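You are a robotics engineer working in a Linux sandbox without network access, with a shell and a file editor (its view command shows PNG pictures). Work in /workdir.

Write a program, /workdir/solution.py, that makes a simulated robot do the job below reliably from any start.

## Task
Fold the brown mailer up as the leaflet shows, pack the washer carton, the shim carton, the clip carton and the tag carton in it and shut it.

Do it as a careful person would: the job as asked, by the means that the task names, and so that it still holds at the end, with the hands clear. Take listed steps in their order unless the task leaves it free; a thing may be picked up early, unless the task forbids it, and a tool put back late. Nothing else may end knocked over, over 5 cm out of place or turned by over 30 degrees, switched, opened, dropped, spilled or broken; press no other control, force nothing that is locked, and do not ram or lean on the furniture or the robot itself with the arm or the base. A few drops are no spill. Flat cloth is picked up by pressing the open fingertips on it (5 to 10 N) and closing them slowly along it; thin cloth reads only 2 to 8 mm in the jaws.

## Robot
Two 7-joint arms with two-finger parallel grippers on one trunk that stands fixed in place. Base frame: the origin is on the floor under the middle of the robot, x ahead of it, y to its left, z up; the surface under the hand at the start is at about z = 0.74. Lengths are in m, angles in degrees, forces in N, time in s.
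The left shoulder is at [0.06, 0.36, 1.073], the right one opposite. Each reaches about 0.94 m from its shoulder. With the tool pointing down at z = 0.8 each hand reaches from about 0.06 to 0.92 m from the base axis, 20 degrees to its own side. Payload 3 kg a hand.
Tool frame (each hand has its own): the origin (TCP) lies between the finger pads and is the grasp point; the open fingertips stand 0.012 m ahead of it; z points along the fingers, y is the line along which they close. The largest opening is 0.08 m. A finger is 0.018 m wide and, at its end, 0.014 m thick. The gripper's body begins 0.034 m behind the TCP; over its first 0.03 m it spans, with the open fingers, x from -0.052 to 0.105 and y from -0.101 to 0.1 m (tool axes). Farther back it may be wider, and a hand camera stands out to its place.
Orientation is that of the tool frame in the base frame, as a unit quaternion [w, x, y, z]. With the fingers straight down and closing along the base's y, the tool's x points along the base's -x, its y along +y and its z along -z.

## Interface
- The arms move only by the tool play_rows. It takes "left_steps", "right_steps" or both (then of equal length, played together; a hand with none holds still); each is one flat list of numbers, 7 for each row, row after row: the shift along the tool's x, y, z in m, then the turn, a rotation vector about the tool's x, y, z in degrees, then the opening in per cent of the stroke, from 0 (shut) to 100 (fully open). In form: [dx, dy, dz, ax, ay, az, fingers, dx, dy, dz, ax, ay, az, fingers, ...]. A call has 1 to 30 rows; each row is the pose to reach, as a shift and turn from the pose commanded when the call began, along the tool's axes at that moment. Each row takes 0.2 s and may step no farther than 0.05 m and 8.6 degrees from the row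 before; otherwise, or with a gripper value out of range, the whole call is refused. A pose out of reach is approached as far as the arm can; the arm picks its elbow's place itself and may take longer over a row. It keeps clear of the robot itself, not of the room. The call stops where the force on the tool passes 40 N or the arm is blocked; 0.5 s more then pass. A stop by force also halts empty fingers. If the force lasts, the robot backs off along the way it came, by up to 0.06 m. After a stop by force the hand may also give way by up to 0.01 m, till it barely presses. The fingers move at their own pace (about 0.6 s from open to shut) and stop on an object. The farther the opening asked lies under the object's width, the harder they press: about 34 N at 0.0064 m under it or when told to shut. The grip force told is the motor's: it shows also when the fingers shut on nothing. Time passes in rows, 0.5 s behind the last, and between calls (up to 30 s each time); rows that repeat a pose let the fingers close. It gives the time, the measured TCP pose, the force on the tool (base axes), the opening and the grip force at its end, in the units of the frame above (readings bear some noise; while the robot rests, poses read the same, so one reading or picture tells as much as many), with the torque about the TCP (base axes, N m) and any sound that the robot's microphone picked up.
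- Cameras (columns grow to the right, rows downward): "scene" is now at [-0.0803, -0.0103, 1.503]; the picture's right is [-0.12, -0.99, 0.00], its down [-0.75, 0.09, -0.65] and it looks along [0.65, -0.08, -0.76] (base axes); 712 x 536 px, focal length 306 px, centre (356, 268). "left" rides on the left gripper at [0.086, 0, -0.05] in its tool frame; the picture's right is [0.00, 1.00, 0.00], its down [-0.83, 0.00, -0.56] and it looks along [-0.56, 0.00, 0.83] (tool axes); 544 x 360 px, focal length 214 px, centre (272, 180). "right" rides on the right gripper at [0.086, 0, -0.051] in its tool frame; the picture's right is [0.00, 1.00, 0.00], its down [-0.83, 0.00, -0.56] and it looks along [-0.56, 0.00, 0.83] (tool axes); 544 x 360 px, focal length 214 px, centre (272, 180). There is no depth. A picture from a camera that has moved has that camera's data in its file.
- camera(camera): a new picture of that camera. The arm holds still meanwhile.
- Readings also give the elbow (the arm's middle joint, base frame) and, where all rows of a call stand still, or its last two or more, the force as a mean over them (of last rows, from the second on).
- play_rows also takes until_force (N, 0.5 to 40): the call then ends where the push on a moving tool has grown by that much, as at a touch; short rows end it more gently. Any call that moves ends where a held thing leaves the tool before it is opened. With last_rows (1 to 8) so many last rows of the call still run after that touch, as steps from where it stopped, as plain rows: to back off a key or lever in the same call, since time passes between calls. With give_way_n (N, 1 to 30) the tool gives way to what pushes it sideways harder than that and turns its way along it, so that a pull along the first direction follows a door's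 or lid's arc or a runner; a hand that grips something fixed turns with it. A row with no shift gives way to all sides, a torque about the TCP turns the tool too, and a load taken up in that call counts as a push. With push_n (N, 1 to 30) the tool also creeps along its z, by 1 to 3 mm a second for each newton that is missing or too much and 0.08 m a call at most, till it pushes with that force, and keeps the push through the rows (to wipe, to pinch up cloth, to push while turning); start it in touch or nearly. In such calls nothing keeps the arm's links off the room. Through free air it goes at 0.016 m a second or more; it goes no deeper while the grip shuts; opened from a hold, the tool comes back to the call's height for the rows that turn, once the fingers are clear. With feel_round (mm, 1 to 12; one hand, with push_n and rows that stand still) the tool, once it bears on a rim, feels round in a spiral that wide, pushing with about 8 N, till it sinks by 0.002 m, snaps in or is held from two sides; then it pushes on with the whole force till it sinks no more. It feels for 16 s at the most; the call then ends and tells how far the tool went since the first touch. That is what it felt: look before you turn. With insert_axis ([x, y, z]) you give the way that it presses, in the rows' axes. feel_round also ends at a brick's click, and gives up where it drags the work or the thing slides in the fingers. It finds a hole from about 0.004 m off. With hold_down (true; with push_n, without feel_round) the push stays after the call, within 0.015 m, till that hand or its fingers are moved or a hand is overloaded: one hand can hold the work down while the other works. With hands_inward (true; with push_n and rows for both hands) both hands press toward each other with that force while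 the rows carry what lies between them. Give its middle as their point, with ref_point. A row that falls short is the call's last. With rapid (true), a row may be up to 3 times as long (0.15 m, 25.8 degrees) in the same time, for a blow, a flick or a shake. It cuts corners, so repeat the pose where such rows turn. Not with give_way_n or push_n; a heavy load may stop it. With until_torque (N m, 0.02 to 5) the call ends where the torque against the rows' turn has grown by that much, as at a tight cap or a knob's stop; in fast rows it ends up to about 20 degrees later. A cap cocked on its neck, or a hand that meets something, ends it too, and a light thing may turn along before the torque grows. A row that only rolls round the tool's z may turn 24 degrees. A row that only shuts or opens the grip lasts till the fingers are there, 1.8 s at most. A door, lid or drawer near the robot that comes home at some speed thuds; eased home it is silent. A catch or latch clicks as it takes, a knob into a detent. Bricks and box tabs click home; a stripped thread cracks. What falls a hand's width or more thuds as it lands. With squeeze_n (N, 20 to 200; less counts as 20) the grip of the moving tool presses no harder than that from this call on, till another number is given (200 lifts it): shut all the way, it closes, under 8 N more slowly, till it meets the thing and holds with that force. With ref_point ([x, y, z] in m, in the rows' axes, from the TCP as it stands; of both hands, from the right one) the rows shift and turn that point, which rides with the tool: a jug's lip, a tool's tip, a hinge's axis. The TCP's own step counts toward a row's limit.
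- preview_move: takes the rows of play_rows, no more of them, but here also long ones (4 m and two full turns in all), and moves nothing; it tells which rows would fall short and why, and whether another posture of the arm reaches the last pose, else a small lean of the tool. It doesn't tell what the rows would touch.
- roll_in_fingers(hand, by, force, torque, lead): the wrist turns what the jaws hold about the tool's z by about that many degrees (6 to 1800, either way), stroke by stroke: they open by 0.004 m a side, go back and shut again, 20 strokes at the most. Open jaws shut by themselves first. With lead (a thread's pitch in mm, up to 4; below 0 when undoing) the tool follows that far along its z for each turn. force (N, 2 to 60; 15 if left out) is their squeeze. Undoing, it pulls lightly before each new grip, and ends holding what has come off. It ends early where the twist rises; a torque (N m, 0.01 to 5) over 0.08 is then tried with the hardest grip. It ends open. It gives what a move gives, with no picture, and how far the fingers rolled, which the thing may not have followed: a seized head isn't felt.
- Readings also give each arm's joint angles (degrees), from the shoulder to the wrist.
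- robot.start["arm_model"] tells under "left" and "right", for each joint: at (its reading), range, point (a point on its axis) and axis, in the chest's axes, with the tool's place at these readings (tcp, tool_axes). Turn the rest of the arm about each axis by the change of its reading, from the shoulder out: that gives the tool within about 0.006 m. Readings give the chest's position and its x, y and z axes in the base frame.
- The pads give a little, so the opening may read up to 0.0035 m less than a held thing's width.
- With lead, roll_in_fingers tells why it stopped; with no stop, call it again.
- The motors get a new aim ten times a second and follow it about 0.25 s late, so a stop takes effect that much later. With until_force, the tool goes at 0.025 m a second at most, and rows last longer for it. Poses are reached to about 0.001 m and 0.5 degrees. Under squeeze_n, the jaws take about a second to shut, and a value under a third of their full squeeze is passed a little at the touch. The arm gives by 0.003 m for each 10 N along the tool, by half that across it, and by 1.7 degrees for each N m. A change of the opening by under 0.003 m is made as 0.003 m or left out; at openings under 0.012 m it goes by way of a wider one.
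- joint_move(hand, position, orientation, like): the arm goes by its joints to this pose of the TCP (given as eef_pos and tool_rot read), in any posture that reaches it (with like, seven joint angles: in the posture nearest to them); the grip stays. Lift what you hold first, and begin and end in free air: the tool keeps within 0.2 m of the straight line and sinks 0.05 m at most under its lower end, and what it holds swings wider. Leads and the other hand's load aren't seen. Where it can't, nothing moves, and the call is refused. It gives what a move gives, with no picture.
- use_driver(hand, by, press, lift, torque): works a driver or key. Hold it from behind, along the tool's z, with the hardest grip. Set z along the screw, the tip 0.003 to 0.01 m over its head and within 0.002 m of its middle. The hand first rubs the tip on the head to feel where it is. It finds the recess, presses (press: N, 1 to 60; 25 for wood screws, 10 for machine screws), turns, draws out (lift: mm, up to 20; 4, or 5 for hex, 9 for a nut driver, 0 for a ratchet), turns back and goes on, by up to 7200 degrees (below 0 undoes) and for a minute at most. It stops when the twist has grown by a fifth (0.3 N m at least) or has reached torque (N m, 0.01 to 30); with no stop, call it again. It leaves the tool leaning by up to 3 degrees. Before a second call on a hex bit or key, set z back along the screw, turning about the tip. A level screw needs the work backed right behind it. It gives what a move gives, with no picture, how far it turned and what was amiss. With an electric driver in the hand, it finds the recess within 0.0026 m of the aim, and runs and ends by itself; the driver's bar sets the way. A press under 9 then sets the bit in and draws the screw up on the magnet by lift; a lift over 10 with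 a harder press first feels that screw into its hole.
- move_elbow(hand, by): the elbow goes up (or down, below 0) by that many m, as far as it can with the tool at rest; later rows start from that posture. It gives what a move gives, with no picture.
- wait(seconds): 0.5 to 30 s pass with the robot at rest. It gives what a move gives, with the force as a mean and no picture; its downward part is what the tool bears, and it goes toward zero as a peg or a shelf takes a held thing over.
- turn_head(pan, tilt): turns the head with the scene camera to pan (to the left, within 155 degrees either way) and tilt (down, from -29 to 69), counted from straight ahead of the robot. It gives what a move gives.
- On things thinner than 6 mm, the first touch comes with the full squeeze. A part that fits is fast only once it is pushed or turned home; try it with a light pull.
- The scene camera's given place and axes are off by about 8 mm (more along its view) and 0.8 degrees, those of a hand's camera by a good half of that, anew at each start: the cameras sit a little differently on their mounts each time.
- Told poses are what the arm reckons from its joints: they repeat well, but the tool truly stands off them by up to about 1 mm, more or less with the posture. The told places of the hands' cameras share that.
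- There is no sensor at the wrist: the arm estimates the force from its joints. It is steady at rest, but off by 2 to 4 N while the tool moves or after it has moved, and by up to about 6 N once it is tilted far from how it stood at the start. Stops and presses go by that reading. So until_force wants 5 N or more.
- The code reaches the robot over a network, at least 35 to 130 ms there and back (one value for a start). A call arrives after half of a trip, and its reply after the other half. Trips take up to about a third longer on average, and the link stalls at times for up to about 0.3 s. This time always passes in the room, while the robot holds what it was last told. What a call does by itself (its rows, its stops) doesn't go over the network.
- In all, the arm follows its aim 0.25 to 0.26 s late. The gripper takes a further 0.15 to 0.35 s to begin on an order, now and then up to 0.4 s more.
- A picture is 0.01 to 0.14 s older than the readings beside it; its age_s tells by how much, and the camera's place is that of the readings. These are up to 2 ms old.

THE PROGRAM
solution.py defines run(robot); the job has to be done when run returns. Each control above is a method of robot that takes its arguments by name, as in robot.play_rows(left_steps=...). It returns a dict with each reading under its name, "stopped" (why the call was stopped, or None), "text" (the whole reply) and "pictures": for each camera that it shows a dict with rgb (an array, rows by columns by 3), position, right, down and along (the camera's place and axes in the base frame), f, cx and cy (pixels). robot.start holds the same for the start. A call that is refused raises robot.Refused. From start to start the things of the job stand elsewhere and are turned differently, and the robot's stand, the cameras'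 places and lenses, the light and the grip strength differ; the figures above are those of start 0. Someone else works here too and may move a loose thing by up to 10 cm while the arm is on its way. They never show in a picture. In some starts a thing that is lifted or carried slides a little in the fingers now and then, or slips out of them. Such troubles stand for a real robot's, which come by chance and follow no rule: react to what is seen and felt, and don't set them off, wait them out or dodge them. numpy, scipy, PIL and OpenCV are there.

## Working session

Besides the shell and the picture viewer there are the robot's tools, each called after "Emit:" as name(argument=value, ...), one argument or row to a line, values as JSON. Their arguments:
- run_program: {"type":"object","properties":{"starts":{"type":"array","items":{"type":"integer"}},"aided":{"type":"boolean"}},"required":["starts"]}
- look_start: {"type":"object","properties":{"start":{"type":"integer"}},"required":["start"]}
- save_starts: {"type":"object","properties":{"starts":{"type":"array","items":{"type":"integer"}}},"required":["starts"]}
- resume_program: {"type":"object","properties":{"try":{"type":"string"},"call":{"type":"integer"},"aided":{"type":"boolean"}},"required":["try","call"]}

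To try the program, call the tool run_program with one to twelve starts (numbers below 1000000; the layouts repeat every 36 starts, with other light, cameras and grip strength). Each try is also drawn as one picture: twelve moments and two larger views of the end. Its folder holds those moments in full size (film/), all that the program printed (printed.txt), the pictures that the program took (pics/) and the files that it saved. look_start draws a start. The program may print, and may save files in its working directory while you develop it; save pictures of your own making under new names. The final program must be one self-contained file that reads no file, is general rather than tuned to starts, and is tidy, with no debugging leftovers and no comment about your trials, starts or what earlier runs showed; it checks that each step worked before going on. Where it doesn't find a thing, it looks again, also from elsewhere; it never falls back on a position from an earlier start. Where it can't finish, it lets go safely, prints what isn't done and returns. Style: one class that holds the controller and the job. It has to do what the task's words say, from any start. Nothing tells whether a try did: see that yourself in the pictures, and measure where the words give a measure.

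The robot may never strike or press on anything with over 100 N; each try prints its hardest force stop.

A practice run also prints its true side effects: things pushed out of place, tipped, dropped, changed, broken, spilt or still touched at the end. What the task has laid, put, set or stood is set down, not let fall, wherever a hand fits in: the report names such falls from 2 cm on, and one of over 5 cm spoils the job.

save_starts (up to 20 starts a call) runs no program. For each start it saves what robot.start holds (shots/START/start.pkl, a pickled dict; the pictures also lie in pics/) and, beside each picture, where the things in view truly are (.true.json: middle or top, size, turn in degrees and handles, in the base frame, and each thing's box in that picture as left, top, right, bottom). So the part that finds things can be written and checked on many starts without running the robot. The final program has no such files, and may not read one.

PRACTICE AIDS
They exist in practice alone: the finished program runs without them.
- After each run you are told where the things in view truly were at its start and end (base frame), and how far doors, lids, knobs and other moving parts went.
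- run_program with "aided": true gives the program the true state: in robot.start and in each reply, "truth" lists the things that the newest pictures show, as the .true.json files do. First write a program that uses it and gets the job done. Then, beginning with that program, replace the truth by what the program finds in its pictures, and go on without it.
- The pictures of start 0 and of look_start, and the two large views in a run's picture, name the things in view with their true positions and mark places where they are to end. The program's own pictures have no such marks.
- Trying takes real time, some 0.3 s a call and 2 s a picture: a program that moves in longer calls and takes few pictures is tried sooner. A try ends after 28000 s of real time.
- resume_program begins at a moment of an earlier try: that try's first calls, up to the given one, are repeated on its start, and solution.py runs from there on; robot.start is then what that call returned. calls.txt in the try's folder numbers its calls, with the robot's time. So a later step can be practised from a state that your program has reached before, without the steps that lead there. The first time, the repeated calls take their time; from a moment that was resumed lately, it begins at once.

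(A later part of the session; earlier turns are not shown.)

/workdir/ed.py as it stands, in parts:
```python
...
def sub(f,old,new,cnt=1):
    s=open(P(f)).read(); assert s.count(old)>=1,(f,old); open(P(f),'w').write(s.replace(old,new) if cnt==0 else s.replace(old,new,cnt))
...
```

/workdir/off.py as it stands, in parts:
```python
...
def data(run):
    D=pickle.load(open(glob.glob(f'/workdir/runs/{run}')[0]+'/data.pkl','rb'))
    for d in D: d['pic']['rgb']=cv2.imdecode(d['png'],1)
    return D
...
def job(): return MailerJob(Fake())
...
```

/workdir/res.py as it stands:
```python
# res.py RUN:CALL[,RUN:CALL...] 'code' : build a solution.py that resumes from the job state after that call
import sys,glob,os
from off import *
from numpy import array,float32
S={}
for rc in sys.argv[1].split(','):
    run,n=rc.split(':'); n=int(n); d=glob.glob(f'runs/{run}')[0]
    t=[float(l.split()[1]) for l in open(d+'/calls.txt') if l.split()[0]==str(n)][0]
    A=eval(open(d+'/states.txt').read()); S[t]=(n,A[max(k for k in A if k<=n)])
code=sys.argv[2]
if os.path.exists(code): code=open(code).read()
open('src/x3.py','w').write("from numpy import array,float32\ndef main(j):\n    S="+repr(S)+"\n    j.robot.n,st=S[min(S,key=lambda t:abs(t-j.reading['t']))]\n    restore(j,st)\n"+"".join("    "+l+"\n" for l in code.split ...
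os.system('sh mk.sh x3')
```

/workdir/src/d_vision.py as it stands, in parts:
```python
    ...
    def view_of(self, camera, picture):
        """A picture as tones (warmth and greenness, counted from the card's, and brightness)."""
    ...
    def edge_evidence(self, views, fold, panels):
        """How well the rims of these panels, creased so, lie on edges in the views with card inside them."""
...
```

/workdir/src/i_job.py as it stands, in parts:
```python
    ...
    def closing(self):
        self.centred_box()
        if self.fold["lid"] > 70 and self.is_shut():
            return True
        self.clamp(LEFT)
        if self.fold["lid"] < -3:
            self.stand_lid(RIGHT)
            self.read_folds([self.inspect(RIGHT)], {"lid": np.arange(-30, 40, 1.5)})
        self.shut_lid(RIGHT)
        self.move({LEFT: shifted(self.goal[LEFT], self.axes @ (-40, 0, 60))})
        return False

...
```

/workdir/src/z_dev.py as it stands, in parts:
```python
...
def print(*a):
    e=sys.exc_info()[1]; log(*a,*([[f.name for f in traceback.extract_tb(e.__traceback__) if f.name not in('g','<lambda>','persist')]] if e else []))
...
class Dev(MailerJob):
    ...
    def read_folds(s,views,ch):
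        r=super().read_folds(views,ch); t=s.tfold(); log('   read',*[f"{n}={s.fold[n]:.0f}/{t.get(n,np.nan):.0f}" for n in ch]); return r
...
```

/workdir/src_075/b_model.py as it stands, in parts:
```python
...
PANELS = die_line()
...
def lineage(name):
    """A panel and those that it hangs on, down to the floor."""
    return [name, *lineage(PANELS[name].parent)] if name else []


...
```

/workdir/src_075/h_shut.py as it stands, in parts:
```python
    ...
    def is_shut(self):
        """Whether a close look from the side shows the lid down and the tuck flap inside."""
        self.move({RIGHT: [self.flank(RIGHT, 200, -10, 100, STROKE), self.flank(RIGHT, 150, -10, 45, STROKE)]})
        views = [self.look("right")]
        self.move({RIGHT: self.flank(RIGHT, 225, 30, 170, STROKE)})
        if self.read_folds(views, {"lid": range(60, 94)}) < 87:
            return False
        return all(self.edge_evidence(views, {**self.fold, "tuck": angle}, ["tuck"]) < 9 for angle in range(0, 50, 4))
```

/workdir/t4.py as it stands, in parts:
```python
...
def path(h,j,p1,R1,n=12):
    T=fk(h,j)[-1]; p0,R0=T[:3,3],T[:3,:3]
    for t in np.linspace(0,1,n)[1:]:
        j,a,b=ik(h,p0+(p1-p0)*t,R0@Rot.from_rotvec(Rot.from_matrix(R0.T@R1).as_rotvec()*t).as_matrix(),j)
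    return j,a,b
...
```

```bash
cd /workdir && cat src/f_fold* src/g_pack*
```

```text
    # ------------------------------------------------------------------ bringing the blank to the edge

    def corner_grip(self, side, back, clear, height):
        """Shut fingers standing in the inner corner between a side panel and an ear."""
        return self.at((side * (163.5 + clear), back * (69.5 + clear), height), -Z, -Y, 0)

    def slide_blank(self, origin, yaw):
        """Cages the flat blank by two opposite inner corners and slides it over the table."""
        lean = 1 if wrap(self.yaw + 90) + wrap(yaw + 90) < 0 else -1

        def both(clear, heights):
            return {side: self.corner_grip(side, side * lean, clear, heights[side]) for side in HAND}

        for side, pose in both(9, dict.fromkeys(HAND, 200)).items():
            self.swing(side, pose, "down")
        self.move(both(9, dict.fromkeys(HAND, 70)))
        self.confirm_place([self.look(hand) for hand in HAND.values()], 5)
        self.move(both(9, dict.fromkeys(HAND, 5)), step=18)
        self.move(both(9, dict.fromkeys(HAND, -2)), step=0.6, dwell=2)
        heights = {side: self.measured(side).p[2] - TIP[2] - TABLE + 0.8 for side in HAND}
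        if max(heights.values()) > 2.6:
            raise Setback("a finger landed on something beside the blank")
        self.move(both(9, heights), dwell=1)
        self.move(both(0, heights), step=2, dwell=1)
        start, start_yaw = self.origin, self.yaw
        ways = {side: [] for side in HAND}
        for share in np.linspace(0, 1, 13)[1:]:
            self.origin = start + share * (origin - start)
            self.yaw = start_yaw + share * wrap(yaw - start_yaw)
            for side, pose in both(0, heights).items():
                ways[side].append(pose)
        self.move(ways, step=7, twist=2.5, dwell=1)
        self.move(both(6, heights), step=3)
        self.move(both(6, dict.fromkeys(HAND, 150)))
        if self.locate([self.look(hand) for hand in HAND.values()]) > 15:
            raise Setback("the flat mailer did not follow the fingers")

    # ------------------------------------------------------------------ front wall

    def front_grip(self, angle, lift=0.0, gap=0.0, hold=None):
        """A hand pinching the front wall from its free edge, the wall standing at this angle."""
        side, u, d = hold or self.hold
        return self.at(np.array([u, -FLOOR, SKIN + lift]) + d * ray(180 - angle),
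                       ray(-angle), side * X, gap, TCP)

    def front_fork(self, angle, slant, depth, gap, over):
        """Open jaws slanted over the free edge of the front wall, which stands at this angle."""
        edge = np.array([-60, -FLOOR, SKIN]) + WALL * ray(180 - angle) - SKIN * ray(90 - angle)
        tip = edge + (gap / 2 - over) * ray(90 - slant) + depth * ray(-slant)
        return self.at(tip, ray(-slant), -X, gap)

    def fork_front(self):
        """Takes the front wall, which hangs over the table's edge, with the left hand."""
        self.rest(LEFT)
        ready = self.front_fork(0, 44, -28, 54, -12)
        self.swing(LEFT, shifted(ready, 130 * Z), "fork")
        self.move({LEFT: ready})
        self.confirm_place([self.look("right")], 8)
        self.move({LEFT: [self.front_fork(0, 48, depth, 54, over) for depth, over in ((-8, 10), (8, 10), (22, 8))]},
                  step=8)
        self.move({LEFT: self.front_fork(3, 24, 23, 50, 4)}, twist=5)
        self.move({LEFT: self.front_fork(10, 24, 24, 20, 3)}, step=10)
        hold = (LEFT, -60.0, 49.0)
        self.move({LEFT: [self.front_fork(18, 24, 25, 10, 1), self.front_grip(24, hold=hold)]}, step=5, dwell=4)
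        self.check_pinch(LEFT, "front wall")
        self.hold, self.fold["front"] = hold, 24.0
        self.locate([self.look("right")])

    def hold_front(self, side):
        """Has this hand pinch the raised front wall, and the other let go of it."""
        if self.hold and self.hold[0] == side:
            return
        if not self.hold:
            self.read_folds(self.size_up(), {"front": range(20, 100, 2)})
        angle, u = self.fold["front"], self.hold[1] + side * 128 if self.hold else side * 60.0
        self.swing(side, self.front_grip(angle, gap=32, hold=(side, side * 150, 190)), "wall")
        self.move({side: [self.front_grip(angle, gap=32, hold=(side, u, height)) for height in (110, 54)]}, step=20)
        self.jaws(side, 0)
        self.check_pinch(side, "front wall")
        self.let_go_front()
        self.hold = (side, u, 54.0)

    def let_go_front(self):
        if self.hold:
            (side, u, _), self.hold = self.hold, None
            self.jaws(side, 10)
            self.jaws(side, 28)
            self.move({side: [self.front_grip(self.fold["front"], gap=28, hold=(side, *spot))
                              for spot in ((u, 110), (side * 170, 190))]}, step=25)

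    def turn_front(self, end):
        angles = np.linspace(self.fold["front"], end, int(abs(end - self.fold["front"]) // 12) + 2)[1:]
        self.fold["front"] = end
        self.move({self.hold[0]: [self.front_grip(angle) for angle in angles]}, twist=6)

    def carry_to(self, x):
        """Slides the mailer by its held front wall to this distance from the robot."""
        self.origin, self.yaw = np.array([x, self.bench, TABLE]), -90.0
        self.move({self.hold[0]: self.front_grip(self.fold["front"])}, step=15, twist=5, dwell=1)

    # ------------------------------------------------------------------ back wall

    def wing_grip(self, floor, back, lid, gap, u=112.0):
        """The right hand at the flat right wing; the angles are those of the panels to the table."""
        spot = np.array([u, -FLOOR, SKIN]) + 2 * FLOOR * ray(floor) + WALL * ray(back) + 42 * ray(lid)
        c, s = cos_sin(20)
        return self.at(spot, -c * X - s * ray(lid), ray(lid), gap, TCP)

    def raise_back(self):
        """Tips the flat blank over the table's edge to get hold of a wing, and lifts the back wall by it."""
        overhang, tilt = 45.0, 32.0

        def tipped(pose, angle):
            c, s = cos_sin(angle)
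            return shifted(pose, self.axes @ np.array([0, overhang * (1 - c), -overhang * s]))

        self.carry_to(self.edge + FLOOR - overhang)
        self.locate([self.look("right")])
        self.swing(RIGHT, shifted(self.wing_grip(tilt, tilt, tilt, 64, u=215), 110 * Z), "flap")
        self.move({LEFT: [tipped(self.front_grip(80), angle) for angle in (10, 20, tilt)],
                   RIGHT: tipped(self.wing_grip(tilt, tilt, tilt, 64, u=190), tilt)}, dwell=1)
        self.move({RIGHT: tipped(self.wing_grip(tilt, tilt, tilt, 64), tilt)}, step=20)
        self.jaws(RIGHT, 0)
        self.check_pinch(RIGHT, "lid wing")
        self.fold["back"] = 60.0
        stages = ((15, 40, 40), (0, 60, 60), (0, 90, 85), (0, 110, 85), (0, 128, 85))
        self.move({LEFT: [tipped(self.front_grip(76), stage[0]) for stage in stages],
                   RIGHT: [tipped(self.wing_grip(*stage, 0), stage[0]) for stage in stages]},
                  step=8, twist=4)
        self.fold["front"] = 76

    def take_wing(self):
        """Gets hold of the wing again where the back wall stands partly raised."""
        back, lid = self.fold["back"], self.fold["back"] + self.fold["lid"]
        self.swing(RIGHT, self.wing_grip(0, back, lid, 64, u=215), "flap")
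        self.move({RIGHT: self.wing_grip(0, back, lid, 64)}, step=20)
        self.jaws(RIGHT, 0)
        self.check_pinch(RIGHT, "lid wing")
        self.move({RIGHT: [self.wing_grip(0, angle, min(angle, 85), 0) for angle in np.linspace(back, 128, 6)[1:]]},
                  step=8, twist=4)

    def crease_back(self, depth=160):
        """Presses the back wall far over by the held wing, so that it springs back to upright."""
        self.move({LEFT: self.front_grip(66), RIGHT: self.wing_grip(0, 136, 85, 0)}, step=4, twist=4)
        self.fold["front"] = 66
        asked = 136.0
        for _ in range(40):
            _, v, w = self.local(self.measured(RIGHT).p) - 42 * ray(85)
            if np.degrees(np.arctan2(w - SKIN, v - FLOOR)) >= depth:
                break
            push = self.force(RIGHT)[2]
            if push < 24:
                asked = min(depth + 10, asked + (3 if push < 16 else 1.5))
            self.move({RIGHT: self.wing_grip(0, asked, 85, 0)}, step=2, dwell=2)
        self.wait(6)
        self.move({RIGHT: [self.wing_grip(0, *angles, 0) for angles in ((135, 88), (115, 100), (104, 106))]},
                  step=10, twist=4, dwell=15)
        self.move({RIGHT: self.wing_grip(0, 93, 80, 0)}, step=10, twist=4, dwell=1)
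        self.jaws(RIGHT, 48)
        self.move({RIGHT: self.wing_grip(0, 93, 80, 48, u=220)}, step=20)
        self.fold.update({"back": 89.0, "lid": -18.0, "back ear+": -35.0, "back ear-": -35.0})

    # ------------------------------------------------------------------ ears and side walls

    def flank(self, side, u, v, w, gap):
        """A hand reaching in from one side, nearly level, its jaws closing along v."""
        return self.at((side * u, v, w), inward(side, 72), Z, gap)

    def fold_ear(self, side, end):
        """Sweeps an ear in and squeezes it against its wall; end is +1 at the back, -1 in front."""
        def pose(u, inner, gap, w=40):
            return self.flank(side, u, end * (inner + gap / 2), w, gap)

        behind = 119 if end > 0 else 99
        self.move({side: [pose(180, behind, 50, 80), pose(165, behind, 50), pose(126, behind, 50)]})
        sweep = []
        for angle in (-30, 0, 25, 45, 60, 75, 90):
            c, s = cos_sin(angle)
            inner = FLOOR - 42 * s + SKIN * c + 14
            gap = 50 if angle < 50 else max(62 - inner + (90 - angle) / 3, 20)
            sweep.append(pose(95 + 42 * c + SKIN * s + 2 * (angle > 0), inner, gap))
        self.move({side: sweep}, step=10)
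        self.move({side: [pose(97, 31, 37), pose(70, 31, 37)]}, step=8, dwell=1)
        self.move({side: pose(70, 44, 17)}, step=3, dwell=3)
        self.wait(5)
        self.move({side: [pose(70, 31, 32), pose(125, 31, 32), pose(170, 31, 32, 70)]}, step=12)
        self.fold[part("back ear" if end > 0 else "front ear", side)] = 90.0

    def raise_side(self, side):
        """Lifts the mailer a little, hooks a finger under the side panel and bends it upright."""
        def hook(u, v, w):
            return self.at((side * u, v, w), inward(side, 50), Z, 60, np.array([9, 0, 12]))

        def arc(angle):
            c, s = cos_sin(angle)
            return hook(98 + 115 * c, -81 + angle / 6, 115 * s)

        self.move({-side: self.front_grip(90, lift=30), side: hook(255, -81, 60)}, step=20)
        self.move({side: [hook(245, -81, 17), hook(213, -81, 17)]}, step=15)
        self.move({-side: [self.front_grip(90, lift) for lift in (20, 0, 0)],
                   side: [arc(angle) for angle in (15, 25, 35)]}, step=10)
        self.move({side: [arc(angle) for angle in (45, 55, 65, 75, 82, 88)]}, step=12, dwell=8)
        self.move({side: [arc(75), arc(60), hook(230, -67, 110)]})
        self.fold[part("side", side)] = 50.0

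    def rolling_grip(self, side, u, w, tilt, gap):
        """A hand astride the side wall, given by the tip of its inner finger."""
        c, s = cos_sin(tilt)
        return self.at((side * (u + gap / 2 * c), 0, w - gap / 2 * s), inward(side, tilt), -Y, gap)

    def roll_side(self, side):
        """Pushes the side panel upright and rolls its lining over the ears."""
        if self.fold[part("lining", side)]:
            ways = [([(235, 150, 20, 55), (140, 140, 50, 80), (125, 89, 50, 80)], 25),
                    ([(89, 96, 50, 80), (69, 106, 50, 80), (50, 110, 50, 80), (49, 70, 20, 55)], 10)]
        else:
            ways = [([(235, 150, 20, 55), (235, 110, 20, 55), (215, 75, 20, 55)], 30),
                    ([(112 + 112 * c, 112 * s, 20, 55) for c, s in map(cos_sin, (45, 60, 75, 90))], 15),
                    ([(u, w, 20, 55) for u, w in ((92, 108), (72, 98), (57, 84), (49, 70))], 12)]
        for way, step in ways:
            self.move({side: [self.rolling_grip(side, *stage) for stage in way]}, step=step)
        self.fold.update({part(name, side): 90.0 for name in ("side", "rim", "lining")})

    def lock_side(self, side):
        """Folds the lining down and works its tabs into the floor's slots. Tells whether both clicked."""
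        def astride(w, gap, tilt=0.0, u=94.5):
            return self.at((side * u, 0, w), inward(side, tilt), -Y, gap)

        way = ((49, 70, 20, 55), (55, 52, 10, 46), (62, 38, 3, 39), (64, 24, 0, 37))
        self.move({side: [self.rolling_grip(side, *stage) for stage in way]}, step=6)
        for _ in range(3):
            # Jaws that lean outward lift the lining as they shut, so that its tabs do not wedge on the floor.
            self.move({side: astride(25, 30, -10, 88)}, step=4, twist=4, dwell=3)
            self.move({side: astride(25, 0, -10, 95.5)}, step=2, dwell=5)
            self.move({side: astride(25, 0)}, twist=3, dwell=2)
            if self.measured(side).gap < 11:
                break
        for w in (18, 17, 18.5, 16, 17.5, 15):
            # Under the palm's press, shutting and opening the jaws sweeps the tabs over their slots.
            self.move({side: astride(25, 14)}, step=3, dwell=3)
            self.move({side: astride(w, 14)}, step=2, dwell=2)
            self.move({side: astride(w, 0)}, dwell=5)
            self.move({side: astride(w - 2, 13)}, dwell=5)
            if self.sounds.count("click") >= 2:
                self.move({side: astride(12, 13)}, step=2, dwell=8)
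                break
        self.move({side: astride(25, 13)}, step=3)
        self.jaws(side, 25)
        self.move({side: [astride(110, 25), astride(140, 25, u=185)]})
        return self.sounds.count("click") >= 2
    # ------------------------------------------------------------------ cartons

    def nearer_hand(self, name):
        return min(HAND, key=lambda side: span(side, self.cartons[name].p))

    def cluttered(self, name):
        """The cells that something other than this carton and the flat blank stands on."""
        others = painted([cuboid(carton) for other, carton in self.cartons.items() if other != name])
        return others | (~self.free & (MAP[..., 0] > self.edge + 12) & (MAP[..., 1] < self.left - 12))

    def carton_pose(self, carton, grip, height, gap):
        """The hand over a carton, its fingertips at this height above the table."""
        along = turn(Z, carton.yaw + grip.heading) @ X
        c, s = cos_sin(grip.tilt)
        R = frame(-c * Z - s * along, along)
        return Pose(carton.p + grip.offset * along + height * Z - R @ TIP, R, gap)

    def carton_grip(self, name, across, offset):
        """A grip with the carton's long (0) or short (1) measure between the jaws, leaning if it is far."""
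        carton, side = self.cartons[name], self.nearer_hand(name)
        home = unit((SHOULDER * (1, -side, 0) - carton.p) * (1, 1, 0))
        heading = min((90 * (1 - across) + extra for extra in (0, 180)),
                      key=lambda angle: abs(wrap(carton.yaw + angle - 180)))
        along = turn(Z, carton.yaw + heading) @ X
        lack = max(0.0, span(side, carton.p + offset * along) - REACH)
        return Grip(side, heading, offset, min(lack / 3.0 / max(along @ home, 0.1), 90), carton.size[across])

    def under_hand(self, name, grip, length, width):
        """How many cluttered cells lie within these distances of the TCP, along the tool's x and y."""
        pose = self.carton_pose(self.cartons[name], grip, 0, 0)
        corners = [pose.p + pose.R @ (a * length, b * width, 0) for a in (-1, 1) for b in (-1, 1)]
        return np.sum(painted([corners]) & self.cluttered(name))

    def grip_risk(self, name, grip):
        """How much the fingers, and less so the hand's body, would stand over other things."""
        zones = ((12, grip.width / 2 + 25, 10), (14, grip.width / 2 + 32, 1), (30, 105, 0.1))
        return (sum(weight * self.under_hand(name, grip, length, width) for length, width, weight in zones)
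                + abs(grip.offset) / 5 + (grip.width > 40) + grip.tilt / 5 + 30 * max(0, grip.tilt - 28))

    def far(self, name):
        return span(self.nearer_hand(name), self.cartons[name].p) > REACH - 5

    def parking_place(self, name, barred, unwanted):
        """The nearest free place outside the barred cells and, if it can be, outside the unwanted."""
        carton, side = self.cartons[name], self.nearer_hand(name)
        cost = np.linalg.norm(MAP - carton.p, axis=2) + 1000 * widened(unwanted, 32, 20)
        cost += 2000 * widened(self.cluttered(name), 60, 48) + 3 * np.maximum(span(side, MAP) - REACH + 100, 0)
        cost[widened(barred | self.cluttered(name) | ~self.free, 36, 24)] = np.inf
        cost[(side * (self.bench - MAP[..., 1]) < 0) | (span(side, MAP) > REACH - 15)] = np.inf
        if np.isinf(cost.min()):
            raise Setback(f"there is no room to set the {name} carton aside")
        return MAP[np.unravel_index(cost.argmin(), cost.shape)].copy()

    def travel(self, side, pose):
        """Takes an empty hand, fingers down, to a pose: over the cartons and round the open lid."""
        if self.locked and self.local(self.goal[side].p)[1] > FLOOR and np.linalg.norm(self.goal[side].p - pose.p) > 60:
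            self.rest(side)
        self.lift_clear(side)
        self.swing(side, shifted(pose, max(0, TABLE + 235 - pose.p[2]) * Z), "down")
        self.move({side: pose}, step=40)

    def make_room(self, side, pose):
        """Slides the box along the table's edge if it stands where a hand or its forearm has to come down."""
        hand = painted([pose.p + np.array([(x, y, 0) for x in xs for y in (-half, half)]) @ pose.R.T
                        for xs, half in (((-32, 32), 102), ((-55, 108), 22))])
        ahead = unit((pose.p - SHOULDER * (1, -side, 1)) * (1, 1, 0))
        forearm = painted([[pose.p + along * ahead + side * bulge * np.cross(Z, ahead)
                            for along in (-200, -30) for bulge in (-60, 155)]])

        def in_the_way(origin, yaw, margin):
            panels = dict(zip(PANELS, outlines(self.fold, origin, yaw)))
            return (side * (origin[1] - pose.p[1]) < 0 or np.any(painted(panels.values(), margin) & hand)
                    or np.any(painted([panels["lid"], panels["tuck"]], margin) & forearm))

        if not in_the_way(self.origin, self.yaw, 6):
            return
        for y in sorted(np.arange(self.bench - 220, self.left - 110, 10), key=lambda y: abs(y - self.origin[1])):
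            place = np.array([self.edge + 90, y, TABLE])
            track = painted([[end + (v, u, 0) for end in (self.origin, place) for u in (-104, 104) for v in (-64, 64)]])
            if not in_the_way(place, -90, 18) and not np.any(track & self.cluttered(None)):
                return self.slide_box(place)
        raise Setback("the box is in the arm's way")

    def pick_up(self, name, grip, depth):
        """Grips a carton after a close look. Fails if it no longer lies as it was last seen."""
        side, carton, gap = grip.side, self.cartons[name], grip.width + 18
        if self.locked:
            self.make_room(side, self.carton_pose(carton, grip, 0, gap))
        self.rest(-side)
        self.travel(side, self.carton_pose(carton, grip, carton.size[2] + 65, gap))
        view = self.look(HAND[side])
        share, seen = trace_carton(name, view, carton)
        if share < 0.65:
            if not self.note_carton(name, view):
                self.search_carton(name)
            return False
        self.cartons[name] = seen
        if np.linalg.norm(seen.p - carton.p) > 14:
            return False
        self.move({side: self.carton_pose(seen, grip, seen.size[2] + 8, gap)})
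        if self.move({side: self.carton_pose(seen, grip, seen.size[2] - depth, gap)}, step=5, until_force=9):
            self.move({side: shifted(self.goal[side], 75 * Z)})
        elif abs(self.jaws(side, 0, squeeze_n=20) - grip.width) < 4.5:
            return True
        else:
            self.release(side, gap)
        return False

    def release(self, side, gap):
        self.jaws(side, gap, squeeze_n=200)
        self.move({side: shifted(self.goal[side], 75 * Z)})

    def holds(self, grip):
        return abs(self.jaws(grip.side, 0) - grip.width) < 6

    def carry(self, name, grip, way, end):
        """Carries the held carton along a way, lowers it to its end and lets go.

        Tells whether it arrived or slipped out. After any other setback it is taken back first.
        """
        side = grip.side
        way = [self.goal[side], *way]
        try:
            self.move({side: way}, twist=7, carrying=True)
            self.move({side: end}, step=5, carrying=True, until_force=9)
            if self.measured(side).p[2] > end.p[2] + 7:
                raise Blocked(f"the {name} carton met something on its way down")
            return self.holds(grip)
        except Setback:
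            if not self.holds(grip):
                return False
            here = self.goal[side]
            passed = max(2, np.argmin([np.linalg.norm(pose.p - here.p) for pose in way]))
            self.move({side: [shifted(here, (way[passed].p[2] + 10 - here.p[2]) * Z), *way[passed - 1:0:-1]]},
                      twist=7, carrying=True)
            self.move({side: way[0]}, step=5, carrying=True, until_force=9)
            raise
        finally:
            self.cartons[name] = self.cartons[name]._replace(p=self.goal[side].p * (1, 1, 0) + TABLE * Z)
            self.release(side, grip.width + 6)

    def park(self, name, barred, unwanted):
        """Sets a carton down, square to the table, at a place where it is out of the way."""
        grip = min((self.carton_grip(name, *way) for way in ((1, 0), (1, 15), (1, -15), (0, 0))),
                   key=lambda option: self.grip_risk(name, option))
        if grip.tilt > 34:
            raise Setback(f"the {name} carton lies out of reach")
        place = self.parking_place(name, barred, unwanted)
        if not self.pick_up(name, grip, 12.5):
            return
        carton = self.cartons[name]
        low = carton.size[2] - 12.5
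        askew = wrap(carton.yaw + grip.heading - 180)
        if grip.heading % 180:
            askew -= 90 * np.sign(askew)
        parked = carton._replace(p=place, yaw=carton.yaw - askew)
        way = [self.carton_pose(spot, grip, low + 24, 0) for spot in (carton, parked)]
        if self.carry(name, grip, way, self.carton_pose(parked, grip, low + 0.5, 0)):
            self.cartons[name] = parked
        else:
            self.search_carton(name)

    def clear_away(self, barred, unwanted):
        """Parks the cartons that lie far off or on the barred cells, the farthest first."""
        for _ in range(14):
            astray = [name for name, carton in self.cartons.items()
                      if self.far(name) or np.any(painted([cuboid(carton)]) & barred)]
            if not astray:
                return
            self.park(max(astray, key=lambda name: self.cartons[name].p[0]), barred, unwanted)
        raise Setback("the cartons cannot be cleared out of the way")

    def stow(self, name, grip, u, v):
        """Takes a carton round the open lid and lays it in the box, then looks where it lies."""
        self.rest(-grip.side)
        self.confirm_place([self.look("scene")], 9)
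        if not self.pick_up(name, grip, 9):
            return
        carton, side = self.cartons[name], grip.side
        low = carton.size[2] - 9
        start = self.local(carton.p)

        def over(u, v, w, tilt=0.0):
            return self.at((u, v, w), inward(-np.sign(u), tilt), -Y, 0)

        wide = side * max(265, abs(start[0])) if start[1] > 30 else start[0]
        way = [self.carton_pose(carton, grip, low + 26, 0), over(wide, start[1], low + 26),
               over(wide, min(start[1], 0), low + 26), over(side * 205, -5, low + 28),
               over(side * 160, -5, low + 78), over(u, v, low + 78, 5)]
        # The hand's body stays above the walls; its lean keeps the outer finger off the side wall.
        try:
            self.carry(name, grip, way, over(u, v, max(25.5, low + 6), 5))
        except Blocked:
            self.slot += 1
            raise
        self.search_carton(name)

    def boxed(self, name):
        return np.all(np.abs(self.local(self.cartons[name].p)[:2]) < (90, FLOOR))

    def lies_inside(self, name):
        """Whether a hand's camera, raised over the box, sees the carton's colour on the floor."""
        side = min(HAND, key=lambda side: np.linalg.norm(self.goal[side].p - self.origin))
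        self.rest(-side)
        self.travel(side, self.at((side * 20, 5, 150), -Z, -Y, 60))
        view = self.look(HAND[side])
        self.move({side: self.at((side * 270, -10, 170), -Z, -Y, 60)}, step=45)
        with suppress(Setback):
            self.locate([view])
        spots = self.world([[(u, v, 21) for u in np.arange(-88, 88, 1.0)] for v in np.arange(-56, 56, 1.0)])
        tones = sample(view.tones, project(view, spots))
        beside_label = cv2.dilate(pale(tones).astype(np.uint8), np.ones((9, 9), np.uint8)) > 0
        return np.sum(coloured(tones, name) & beside_label) > 120 or np.sum(coloured(tones, name, 1.7)) > 250
```

```bash
cd /workdir && ls runs | tail -5; cat off.py; cat shw.py; cat ovl.py; tail -25 runs/078*/log.txt | cut -c1-220
```

```text
076_start116
076_start118
076_start119
077_start109
078_start109
# offline helpers
import pickle,glob,sys,os,cv2,numpy as np
src=''.join(open(f).read() for f in sorted(glob.glob('/workdir/src/[a-w]_*.py')))
exec(compile(src,'built','exec'),globals())
def data(run):
    D=pickle.load(open(glob.glob(f'/workdir/runs/{run}')[0]+'/data.pkl','rb'))
    for d in D: d['pic']['rgb']=cv2.imdecode(d['png'],1)
    return D
class Fake:
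    start={h+k:v for h in('left','right') for k,v in(('_tool_rot',[0,0,1,0]),('_eef_pos',[0,0,1]),('_gripper_width',.08))}
def job(): return MailerJob(Fake())
def tpose(d):
    m=d['truth']['brown mailer']; return np.array([m['centre'][0]*1000,m['centre'][1]*1000,740.]),m['yaw']
# shw.py RUN cols scale idx... : montage of the logged looks -> m1.png
from off import *
D=data(sys.argv[1]); cols=int(sys.argv[2]); sc=float(sys.argv[3])
ims=[]
for i in sys.argv[4:]:
    crop=None
    if ':' in i: i,c=i.split(':'); crop=list(map(int,c.split(',')))
    d=D[int(i)]; m=d['pic']['rgb'][...,::-1]
    if crop: m=m[crop[1]:crop[3],crop[0]:crop[2]]
    m=cv2.resize(m,None,fx=sc,fy=sc,interpolation=cv2.INTER_CUBIC).copy(); cv2.putText(m,f"{i} #{d['n']} {d['tag'][:22]}",(3,12),0,.4,(0,255,255)); ims.append(m)
h=max(m.shape[0] for m in ims); w=max(m.shape[1] for m in ims)
W=np.zeros((h*((len(ims)+cols-1)//cols),w*cols,3),np.uint8)
for k,m in enumerate(ims): W[k//cols*h:k//cols*h+m.shape[0],k%cols*w:k%cols*w+m.shape[1]]=m
cv2.imwrite('m1.png',W)
# ovl.py out cols scale RUN:idx ... : logged looks with the model's silhouette (true pose) drawn in
from off import *
ims=[]; cols=int(sys.argv[1]); sc=float(sys.argv[2]); C={}
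for a in sys.argv[3:]:
    r,i=a.split(':'); D=C.setdefault(r,None) or data(r); C[r]=D; d=D[int(i)]
    j=job(); j.tint[d['cam']]=d['tint']; j.mount[d['cam']]=d['mount']; j.origin,j.yaw=d['origin'],d['yaw']; j.fold=d['fold']; j.locked=d['locked']
    v=j.view_of(d['cam'],d['pic']); m=cv2.resize(d['pic']['rgb'][...,::-1],None,fx=sc,fy=sc,interpolation=cv2.INTER_CUBIC).copy()
    sure={n for n,(R,_) in placings(j.fold).items() if R[2,2]>.9999 or n in j.locked}
    P,O=silhouette(j.local(v.eye),j.fold,sure); px,N,t=j.across(v,P,O,np.array([-4.0])); b=blue(t[:,0])
    for p,k in zip(px,b):
        if np.all(np.abs(p)<2000): cv2.circle(m,tuple(((p+.5)*sc).astype(int)),1,(0,0,255) if k else (0,255,0),-1)
    cv2.putText(m,f"{a} {d['tag'][:10]}",(3,12),0,.4,(0,255,255)); ims.append(m)
h=max(m.shape[0] for m in ims); w=max(m.shape[1] for m in ims)
W=np.zeros((h*((len(ims)+cols-1)//cols),w*cols,3),np.uint8)
for k,m in enumerate(ims): W[k//cols*h:k//cols*h+m.shape[0],k%cols*w:k%cols*w+m.shape[1]]=m
cv2.imwrite('m1.png',W)
   locate 0.8 bare/agree 0/438 err[-0.0, 1.9] -0.2
   read lid=-20/-21
802 #416 clamp[-1]->None | m[0, -2, 1] 0 t0 bw=90 fw=90 lfe=90 liw=95 llw=101 low=90 lwt=85 l=-21 rlw=99 tf=64
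818 #422 stand_lid[1]->None | m[0, -2, 1] 0 t0 bw=91 fw=90 lfe=90 liw=95 llw=101 low=90 lwt=85 l=5 rlw=99 tf=64
   read lid=8/5
Setback: injected ['closing', 'shut_lid', 'move']
   match 0.74
   locate 7.7 bare/agree 0/423 err[0.1, 1.4] -0.1
855 #442 recover[]->None | m[0, -1, 1] 0 t0 liw=95 llw=101 low=90 lwt=85 l=13 riw=92 rlw=99 row=90 rwt=87 tf=65
   locate 1.5 bare/agree 0/455 err[-0.3, 0.3] -0.3
   read lid=14/13
873 #454 clamp[-1]->None | m[0, 0, 1] 0 t0 bw=91 fw=90 liw=95 llw=101 low=90 lwt=85 l=13 rlw=99 rwt=87 tf=65
Setback: injected ['closing', 'shut_lid', 'move']
   note #459 withdraw: {'stopped in row 1 (right hand)': 'the held thing left the tool'}
   match 0.93
   locate 2.0 bare/agree 0/445 err[-0.8, 0.7] -0.5
910 #474 recover[]->None | m[1, -1, 1] 0 t0 bw=90 fw=90 liw=95 llw=101 low=90 lwt=85 l=70 rlw=99 row=90 rwt=87 tf=103
   locate 0.1 bare/agree 0/447 err[-0.8, 0.8] -0.4
   read lid=72/70
   read lid=93/70
STAGE 14 True #482
The mailer is packed and shut.
```

```bash
cd /workdir && python3 - <<'E'
from off import *
D=data('078*')
for i,d in enumerate(D): print(i,d['n'],d['cam'],d['tag'][:40],{k:round(v) for k,v in d['tfold'].items() if k in('lid','tuck')})
E
for r in runs/07[346]*; do python3 - <<E
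from off import *
try:
  D=data('$(basename $r)')
  print('$r',[(i,round(d['tfold'].get('lid',-1)),round(d['tfold'].get('tuck',-1))) for i,d in enumerate(D) if d['tag'].startswith('is_shut')])
except Exception as e: print('$r',e)
E
done
```

```text
0 406 left inspect<size_up<free_box<centred_box {'lid': -21, 'tuck': 64}
1 408 right inspect<size_up<free_box<centred_box {'lid': -21, 'tuck': 64}
2 409 scene size_up<free_box<centred_box<closing {'lid': -21, 'tuck': 64}
3 424 right inspect<closing<persist<persist {'lid': 5, 'tuck': 64}
4 437 scene find_mailer<recover<g<persist {'lid': 13, 'tuck': 65}
5 439 left inspect<size_up<recover<g {'lid': 13, 'tuck': 65}
6 441 right inspect<size_up<recover<g {'lid': 13, 'tuck': 65}
7 442 scene size_up<recover<g<persist {'lid': 13, 'tuck': 65}
8 444 left inspect<size_up<free_box<centred_box {'lid': 13, 'tuck': 65}
9 446 right inspect<size_up<free_box<centred_box {'lid': 13, 'tuck': 65}
10 447 scene size_up<free_box<centred_box<closing {'lid': 13, 'tuck': 65}
11 469 scene find_mailer<recover<g<persist {'lid': 70, 'tuck': 103}
12 471 left inspect<size_up<recover<g {'lid': 70, 'tuck': 103}
13 473 right inspect<size_up<recover<g {'lid': 70, 'tuck': 103}
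14 474 scene size_up<recover<g<persist {'lid': 70, 'tuck': 103}
15 476 left inspect<size_up<free_box<centred_box {'lid': 70, 'tuck': 103}
16 478 right inspect<size_up<free_box<centred_box {'lid': 70, 'tuck': 103}
17 479 scene size_up<free_box<centred_box<closing {'lid': 70, 'tuck': 103}
18 481 right is_shut<closing<persist<persist {'lid': 70, 'tuck': 103}
runs/073_start12 [(100, 92, 88), (104, 92, 88)]
runs/073_start16 []
runs/073_start26 [(84, 92, 88)]
runs/073_start34 []
runs/074_start39 [(75, 92, 88), (79, 92, 88), (83, 92, 88), (87, 92, 88), (91, 92, 88), (95, 92, 88)]
runs/074_start52 []
runs/074_start57 [(79, 92, 88), (83, 92, 88), (87, 92, 88), (91, 92, 88), (95, 92, 88), (99, 92, 88)]
runs/074_start70 [(66, 92, 88), (70, 92, 88), (74, 92, 88), (78, 92, 88), (82, 91, 88), (86, 92, 88)]
runs/076_start108 [(84, 92, 88)]
runs/076_start109 []
runs/076_start112 [(72, 92, 88)]
runs/076_start113 [(79, 92, 88)]
runs/076_start114 [(85, 91, 88)]
runs/076_start116 [(67, 92, 88)]
runs/076_start118 [(71, 92, 88)]
runs/076_start119 [(67, 92, 88)]
```

```bash
cd /workdir && python3 - <<'E'
from off import *
A=data('078*'); B=data('076_start112')
ims=[A[i]['pic']['rgb'][...,::-1] for i in (15,16,18)]+[B[i]['pic']['rgb'][...,::-1] for i in (69,70,72)]
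print([B[i]['tag'][:20] for i in range(67,73)])
ims=[cv2.resize(m,(544,360)) for m in ims]
cv2.imwrite('m1.png',np.vstack([np.hstack(ims[:3]),np.hstack(ims[3:])]))
E
```

```text
['size_up<free_box<cen', 'inspect<closing<pers', 'inspect<size_up<free', 'inspect<size_up<free', 'size_up<free_box<cen', 'is_shut<closing<pers']
```

View /workdir/m1.png

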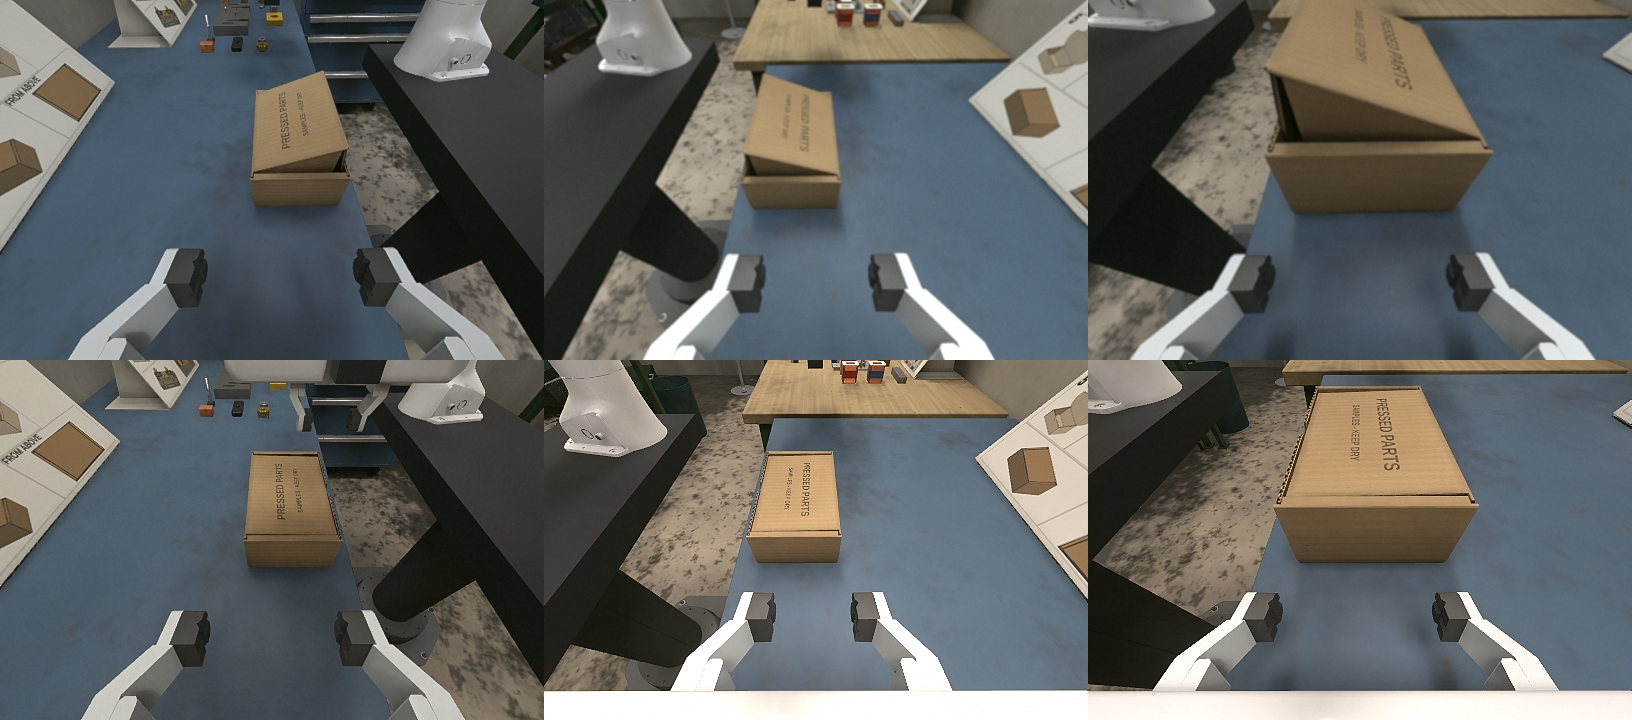

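```bash
cd /workdir && cat > t1.py <<'E'
from off import *
def setup(d):
    j=job(); j.tint[d['cam']]=d['tint']; j.mount[d['cam']]=d['mount']; j.origin,j.yaw=d['origin'],d['yaw']; j.fold=dict(d['fold']); j.locked=d['locked']; return j,j.view_of(d['cam'],d['pic'])
for r in ['078*','076_start112','076_start108','076_start113','076_start116','076_start118','076_start119','074_start39','074_start57','073_start12']:
    D=data(r); i=[i for i,d in enumerate(D) if d['tag'].startswith('is_shut')][0]
    j,v=setup(D[i]); V3=[setup(D[k])[1] for k in (i-3,i-2,i-1)]
    print(r,{k:round(j.fold[k]) for k in('lid','tuck','wing+','wing-')})
    moved=[n for n in PANELS if 'lid' in lineage(n)]
    for nm,vs in (('close',[v]),('three',V3),('all',V3+[v])):
        print('  ',nm,' '.join(f"{a}:{j.edge_evidence(vs,{**j.fold,'lid':a,'tuck':90,'wing+':92,'wing-':92},moved):.0f}" for a in (60,64,67,70,73,76,80,83,85,87,89,91,93)))
E
python3 t1.py
```

```text
078* {'lid': 72, 'tuck': 63, 'wing+': 96, 'wing-': 105}
   close 60:-60 64:-57 67:-60 70:-60 73:-42 76:-60 80:-70 83:-74 85:-74 87:-73 89:-70 91:-51 93:-40
   three 60:5 64:44 67:104 70:177 73:167 76:117 80:48 83:17 85:10 87:12 89:23 91:39 93:55
   all 60:-55 64:-13 67:44 70:117 73:125 76:57 80:-23 83:-58 85:-63 87:-61 89:-47 91:-12 93:15
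076_start112 {'lid': 86, 'tuck': 90, 'wing+': 105, 'wing-': 99}
   close 60:-48 64:-54 67:-52 70:-51 73:-55 76:-57 80:-56 83:-64 85:-67 87:-40 89:28 91:9 93:-11
   three 60:-18 64:-75 67:-112 70:-124 73:-116 76:-92 80:-8 83:101 85:139 87:144 89:126 91:94 93:65
   all 60:-66 64:-129 67:-165 70:-175 73:-171 76:-149 80:-64 83:37 85:72 87:104 89:154 91:103 93:54
076_start108 {'lid': 86, 'tuck': 90, 'wing+': 99, 'wing-': 105}
   close 60:-20 64:-15 67:-16 70:-15 73:-17 76:-24 80:-13 83:-7 85:-13 87:11 89:54 91:41 93:15
   three 60:-25 64:-101 67:-110 70:-99 73:-104 76:-102 80:-22 83:81 85:144 87:151 89:127 91:91 93:56
   all 60:-45 64:-116 67:-126 70:-113 73:-121 76:-126 80:-34 83:74 85:132 87:163 89:181 91:132 93:71
076_start113 {'lid': 86, 'tuck': 90, 'wing+': 96, 'wing-': 93}
   close 60:-10 64:-12 67:-5 70:-4 73:-4 76:-9 80:-8 83:-8 85:-50 87:-8 89:55 91:39 93:19
   three 60:-91 64:-210 67:-214 70:-193 73:-186 76:-162 80:-52 83:91 85:148 87:153 89:127 91:90 93:56
   all 60:-101 64:-222 67:-220 70:-197 73:-191 76:-172 80:-60 83:83 85:98 87:144 89:183 91:129 93:75
076_start116 {'lid': 86, 'tuck': 90, 'wing+': 102, 'wing-': 99}
   close 60:-47 64:-53 67:-55 70:-55 73:-50 76:-51 80:-55 83:-80 85:-97 87:-61 89:9 91:-4 93:-26
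   three 60:-105 64:-213 67:-222 70:-204 73:-197 76:-167 80:-66 83:65 85:137 87:152 89:127 91:93 93:65
   all 60:-152 64:-266 67:-277 70:-259 73:-248 76:-218 80:-122 83:-15 85:40 87:92 89:136 91:89 93:40
076_start118 {'lid': 86, 'tuck': 90, 'wing+': 96, 'wing-': 93}
   close 60:-22 64:-26 67:-23 70:-23 73:-19 76:-21 80:-23 83:-18 85:-21 87:-31 89:35 91:17 93:1
   three 60:-80 64:-161 67:-166 70:-160 73:-160 76:-138 80:-59 83:68 85:138 87:150 89:127 91:90 93:56
   all 60:-102 64:-187 67:-189 70:-183 73:-179 76:-159 80:-82 83:50 85:116 87:119 89:162 91:106 93:57
076_start119 {'lid': 86, 'tuck': 90, 'wing+': 108, 'wing-': 93}
   close 60:3 64:8 67:7 70:7 73:7 76:1 80:5 83:9 85:11 87:47 89:65 91:47 93:22
   three 60:-39 64:-79 67:-91 70:-81 73:-81 76:-71 80:-16 83:100 85:144 87:150 89:126 91:89 93:56
   all 60:-37 64:-71 67:-84 70:-74 73:-74 76:-71 80:-11 83:109 85:154 87:197 89:191 91:136 93:78
074_start39 {'lid': 86, 'tuck': 90, 'wing+': 96, 'wing-': 102}
   close 60:-39 64:-41 67:-35 70:-43 73:-39 76:-39 80:-49 83:-43 85:-37 87:-38 89:-5 91:-2 93:-21
   three 60:-46 64:-78 67:-94 70:-84 73:-93 76:-117 80:-87 83:49 85:130 87:151 89:128 91:91 93:56
   all 60:-84 64:-119 67:-129 70:-128 73:-132 76:-156 80:-136 83:6 85:93 87:113 89:123 91:89 93:36
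074_start57 {'lid': 86, 'tuck': 90, 'wing+': 99, 'wing-': 102}
   close 60:-52 64:-53 67:-55 70:-54 73:-56 76:-51 80:-57 83:-68 85:-30 87:-9 89:-0 91:-20 93:-43
   three 60:-32 64:-105 67:-113 70:-105 73:-98 76:-68 80:-34 83:68 85:130 87:134 89:116 91:84 93:52
   all 60:-84 64:-158 67:-168 70:-159 73:-154 76:-119 80:-91 83:-0 85:101 87:125 89:116 91:64 93:10
073_start12 {'lid': 86, 'tuck': 90, 'wing+': 102, 'wing-': 99}
   close 60:-22 64:-16 67:-16 70:-9 73:-14 76:-13 80:-15 83:-9 85:-12 87:-1 89:34 91:24 93:10
   three 60:-23 64:-58 67:-56 70:-67 73:-72 76:-69 80:-11 83:87 85:137 87:143 89:120 91:89 93:64
   all 60:-45 64:-75 67:-73 70:-76 73:-85 76:-82 80:-25 83:77 85:124 87:142 89:154 91:112 93:74
```

```bash
cd /workdir && python3 - <<'E'
from ed import *
sub('h_shut','''        if self.read_folds(views, {"lid": range(60, 94)}) < 87:
            return False''','''        self.fold["tuck"] = 90.0
        if not 87 <= self.read_folds(views, {"lid": range(60, 94)}) <= 92:
            return False''')
sub('i_job','self.fold["lid"] > 70 and self.is_shut()','self.fold["lid"] > 84 and self.is_shut()')
E
cat ed.py; cat > t1.py <<'E'
from off import *
def setup(d):
    j=job(); j.tint[d['cam']]=d['tint']; j.mount[d['cam']]=d['mount']; j.origin,j.yaw=d['origin'],d['yaw']; j.fold=dict(d['fold']); j.locked=d['locked']; return j,j.view_of(d['cam'],d['pic'])
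for r in sorted(glob.glob('runs/07[3468]*')):
    try: D=data(os.path.basename(r))
    except Exception: continue
    o=[]
    for i,d in enumerate(D):
        if d['tag'].startswith('is_shut'):
            j,v=setup(d); a=j.fold['lid']; j.fold['tuck']=90; o.append((a,j.read_folds([v],{'lid':range(60,94)}),round(max(j.edge_evidence([v], {**j.fold, "tuck": angle}, ["tuck"]) for angle in range(0, 50, 4)),1)))
    print(r,o)
E
python3 t1.py; python3 res.py 076_start109:404 r1.txt
```

```text
def P(f): return '/workdir/src/'+f+('' if f.endswith('.py') else '.py')
def sub(f,old,new,cnt=1):
    s=open(P(f)).read(); assert s.count(old)>=1,(f,old); open(P(f),'w').write(s.replace(old,new) if cnt==0 else s.replace(old,new,cnt))
def cut(f,a,b,new):
    s=open(P(f)).read(); i=s.index(a); k=s.index(b,i) if b else len(s); open(P(f),'w').write(s[:i]+new+s[k:])
runs/073_start12 [(np.float64(86.5), 90, np.float64(3.0)), (np.float64(86.5), 90, np.float64(2.9))]
runs/073_start16 []
runs/073_start26 [(np.float64(86.5), 90, np.float64(3.6))]
runs/073_start34 []
runs/074_start39 [(np.float64(86.5), 90, np.float64(6.0)), (np.float64(86.5), 89, np.float64(1.6)), (np.float64(86.5), 90, np.float64(6.5)), (np.float64(86.5), 89, np.float64(1.9)), (np.float64(86.5), 90, np.float64(4.8)), (np.float64(86.5), 90, np.float64(4.5))]
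runs/074_start52 []
runs/074_start57 [(np.float64(86.5), 90, np.float64(3.0)), (np.float64(86.5), 90, np.float64(2.0)), (np.float64(86.5), 90, np.float64(2.9)), (np.float64(86.5), 90, np.float64(4.8)), (np.float64(86.5), 90, np.float64(4.7)), (np.float64(86.5), 90, np.float64(4.3))]
runs/074_start70 [(np.float64(86.5), 90, np.float64(1.9)), (np.float64(86.5), 90, np.float64(1.2)), (np.float64(86.5), 90, np.float64(0.6)), (np.float64(86.5), 90, np.float64(1.7)), (np.float64(86.5), 90, np.float64(1.4)), (np.float64(86.5), 90, np.float64(1.8))]
runs/076_start108 [(np.float64(86.5), 90, np.float64(5.0))]
runs/076_start109 []
runs/076_start112 [(np.float64(86.5), 90, np.float64(7.1))]
runs/076_start113 [(np.float64(86.5), 90, np.float64(2.9))]
runs/076_start114 [(np.float64(86.5), 90, np.float64(3.7))]
runs/076_start116 [(np.float64(86.5), 90, np.float64(1.0))]
runs/076_start118 [(np.float64(86.5), 90, np.float64(3.4))]
runs/076_start119 [(np.float64(86.5), 90, np.float64(6.9))]
runs/078_start109 [(np.float64(71.5), 92, np.float64(-0.4))]
```

Emit:
resume_program(
  try="076_start109",
  call=404,
  aided=true,
)

```text
start 109: the program ran to its end; ended at 985 s after 115 calls; force stops 0; side effects: none; picture: runs/079_start109/film.png
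truly, at the start (base frame, m): brown mailer middle [0.471, -0.068, 0.741], turned -81.0 degrees; washer carton middle [0.541, 0.258, 0.749], turned -9.0 degrees; brown mailer inside top [0.475, -0.067, 0.743], turned -81.0 degrees; shim carton middle [0.729, 0.132, 0.749], turned 34.0 degrees; clip carton middle [0.507, -0.363, 0.749], turned 49.0 degrees; tag carton middle [0.604, -0.283, 0.749], turned 141.0 degrees; brown mailer right wall top middle [0.497, -0.231, 0.741], turned to 0.0 degrees (shut 90.0, open 0.0); brown mailer right inner wall middle [0.503, -0.264, 0.741], turned to 0.0 degrees (shut 90.0, open 0.0); brown mailer right outer wall middle [0.492, -0.196, 0.741], turned to -0.0 degrees (shut 90.0, open 0.0); brown mailer right back ear middle [0.578, -0.174, 0.741], turned to 0.0 degrees (shut 90.0, open 0.0); brown mailer right front ear middle [0.402, -0.201, 0.741], turned to -0.0 degrees (shut 90.0, open 0.0); brown mailer left inner wall middle [0.44, 0.129, 0.741], turned to 0.0 degrees (shut 90.0, open 0.0); brown mailer left wall top middle [0.446, 0.095, 0.741], turned to 0.0 degrees (shut 90.0, open 0.0); brown mailer left outer wall middle [0.451, 0.061, 0.741], turned to -0.0 degrees (shut 90.0, open 0.0); brown mailer left back ear middle [0.541, 0.066, 0.741], turned to 0.0 degrees (shut 90.0, open 0.0); brown mailer right lid wing middle [0.667, -0.149, 0.741], turned to 0.0 degrees (shut 90.0, open 0.0)
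truly, at the end (base frame, m): knurled nut middle [0.488, -0.465, 0.749], turned -90.0 degrees; thick washer middle [0.488, -0.535, 0.744], turned -90.0 degrees; clamp strap middle [0.563, -0.5, 0.746], turned -90.0 degrees; brown mailer right wall top middle [0.438, -0.126, 0.805], turned to 87.3 degrees (shut 90.0, open 0.0); brown mailer right outer wall middle [0.438, -0.129, 0.773], turned to 89.6 degrees (shut 90.0, open 0.0); brown mailer right lid wing middle [0.438, -0.114, 0.782], turned to 98.9 degrees (shut 90.0, open 0.0); brown mailer right inner wall middle [0.438, -0.122, 0.774], turned to 92.0 degrees (shut 90.0, open 0.0); heel block middle [0.648, -0.47, 0.75], turned -90.0 degrees; tee bolt middle [0.648, -0.535, 0.776], turned -90.0 degrees; brown mailer left wall top middle [0.442, 0.065, 0.805], turned to 84.6 degrees (shut 90.0, open 0.0); brown mailer left outer wall middle [0.442, 0.068, 0.773], turned to 89.6 degrees (shut 90.0, open 0.0); die holder middle [0.443, -0.71, 0.749], turned -90.0 degrees; brown mailer left inner wall middle [0.442, 0.061, 0.774], turned to 94.7 degrees (shut 90.0, open 0.0); brown mailer left lid wing middle [0.441, 0.052, 0.782], turned to 100.6 degrees (shut 90.0, open 0.0); brown mailer lid middle [0.44, -0.031, 0.805], turned to 88.5 degrees (shut 90.0, open 0.0)
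truly, parts that move: brown mailer right wall top turns from 90 (shut) to 0 (open) degrees: 0 at the start, 0 to 87.4 on the way, 87.3 at the end; brown mailer right inner wall turns from 90 (shut) to 0 (open) degrees: 0 at the start, 0 to 92 on the way, 92 at the end; brown mailer right outer wall turns from 90 (shut) to 0 (open) degrees: -0 at the start, -0 to 89.6 on the way, 89.6 at the end; brown mailer right back ear turns from 90 (shut) to 0 (open) degrees: 0 at the start, 0 to 0 on the way, 0 at the end; brown mailer right front ear turns from 90 (shut) to 0 (open) degrees: -0 at the start, -0 to -0 on the way, -0 at the end; brown mailer left inner wall turns from 90 (shut) to 0 (open) degrees: 0 at the start, 0 to 94.7 on the way, 94.7 at the end; brown mailer left wall top turns from 90 (shut) to 0 (open) degrees: 0 at the start, 0 to 84.6 on the way, 84.6 at the end; brown mailer left outer wall turns from 90 (shut) to 0 (open) degrees: -0 at the start, -0 to 90.4 on the way, 89.6 at the end
```

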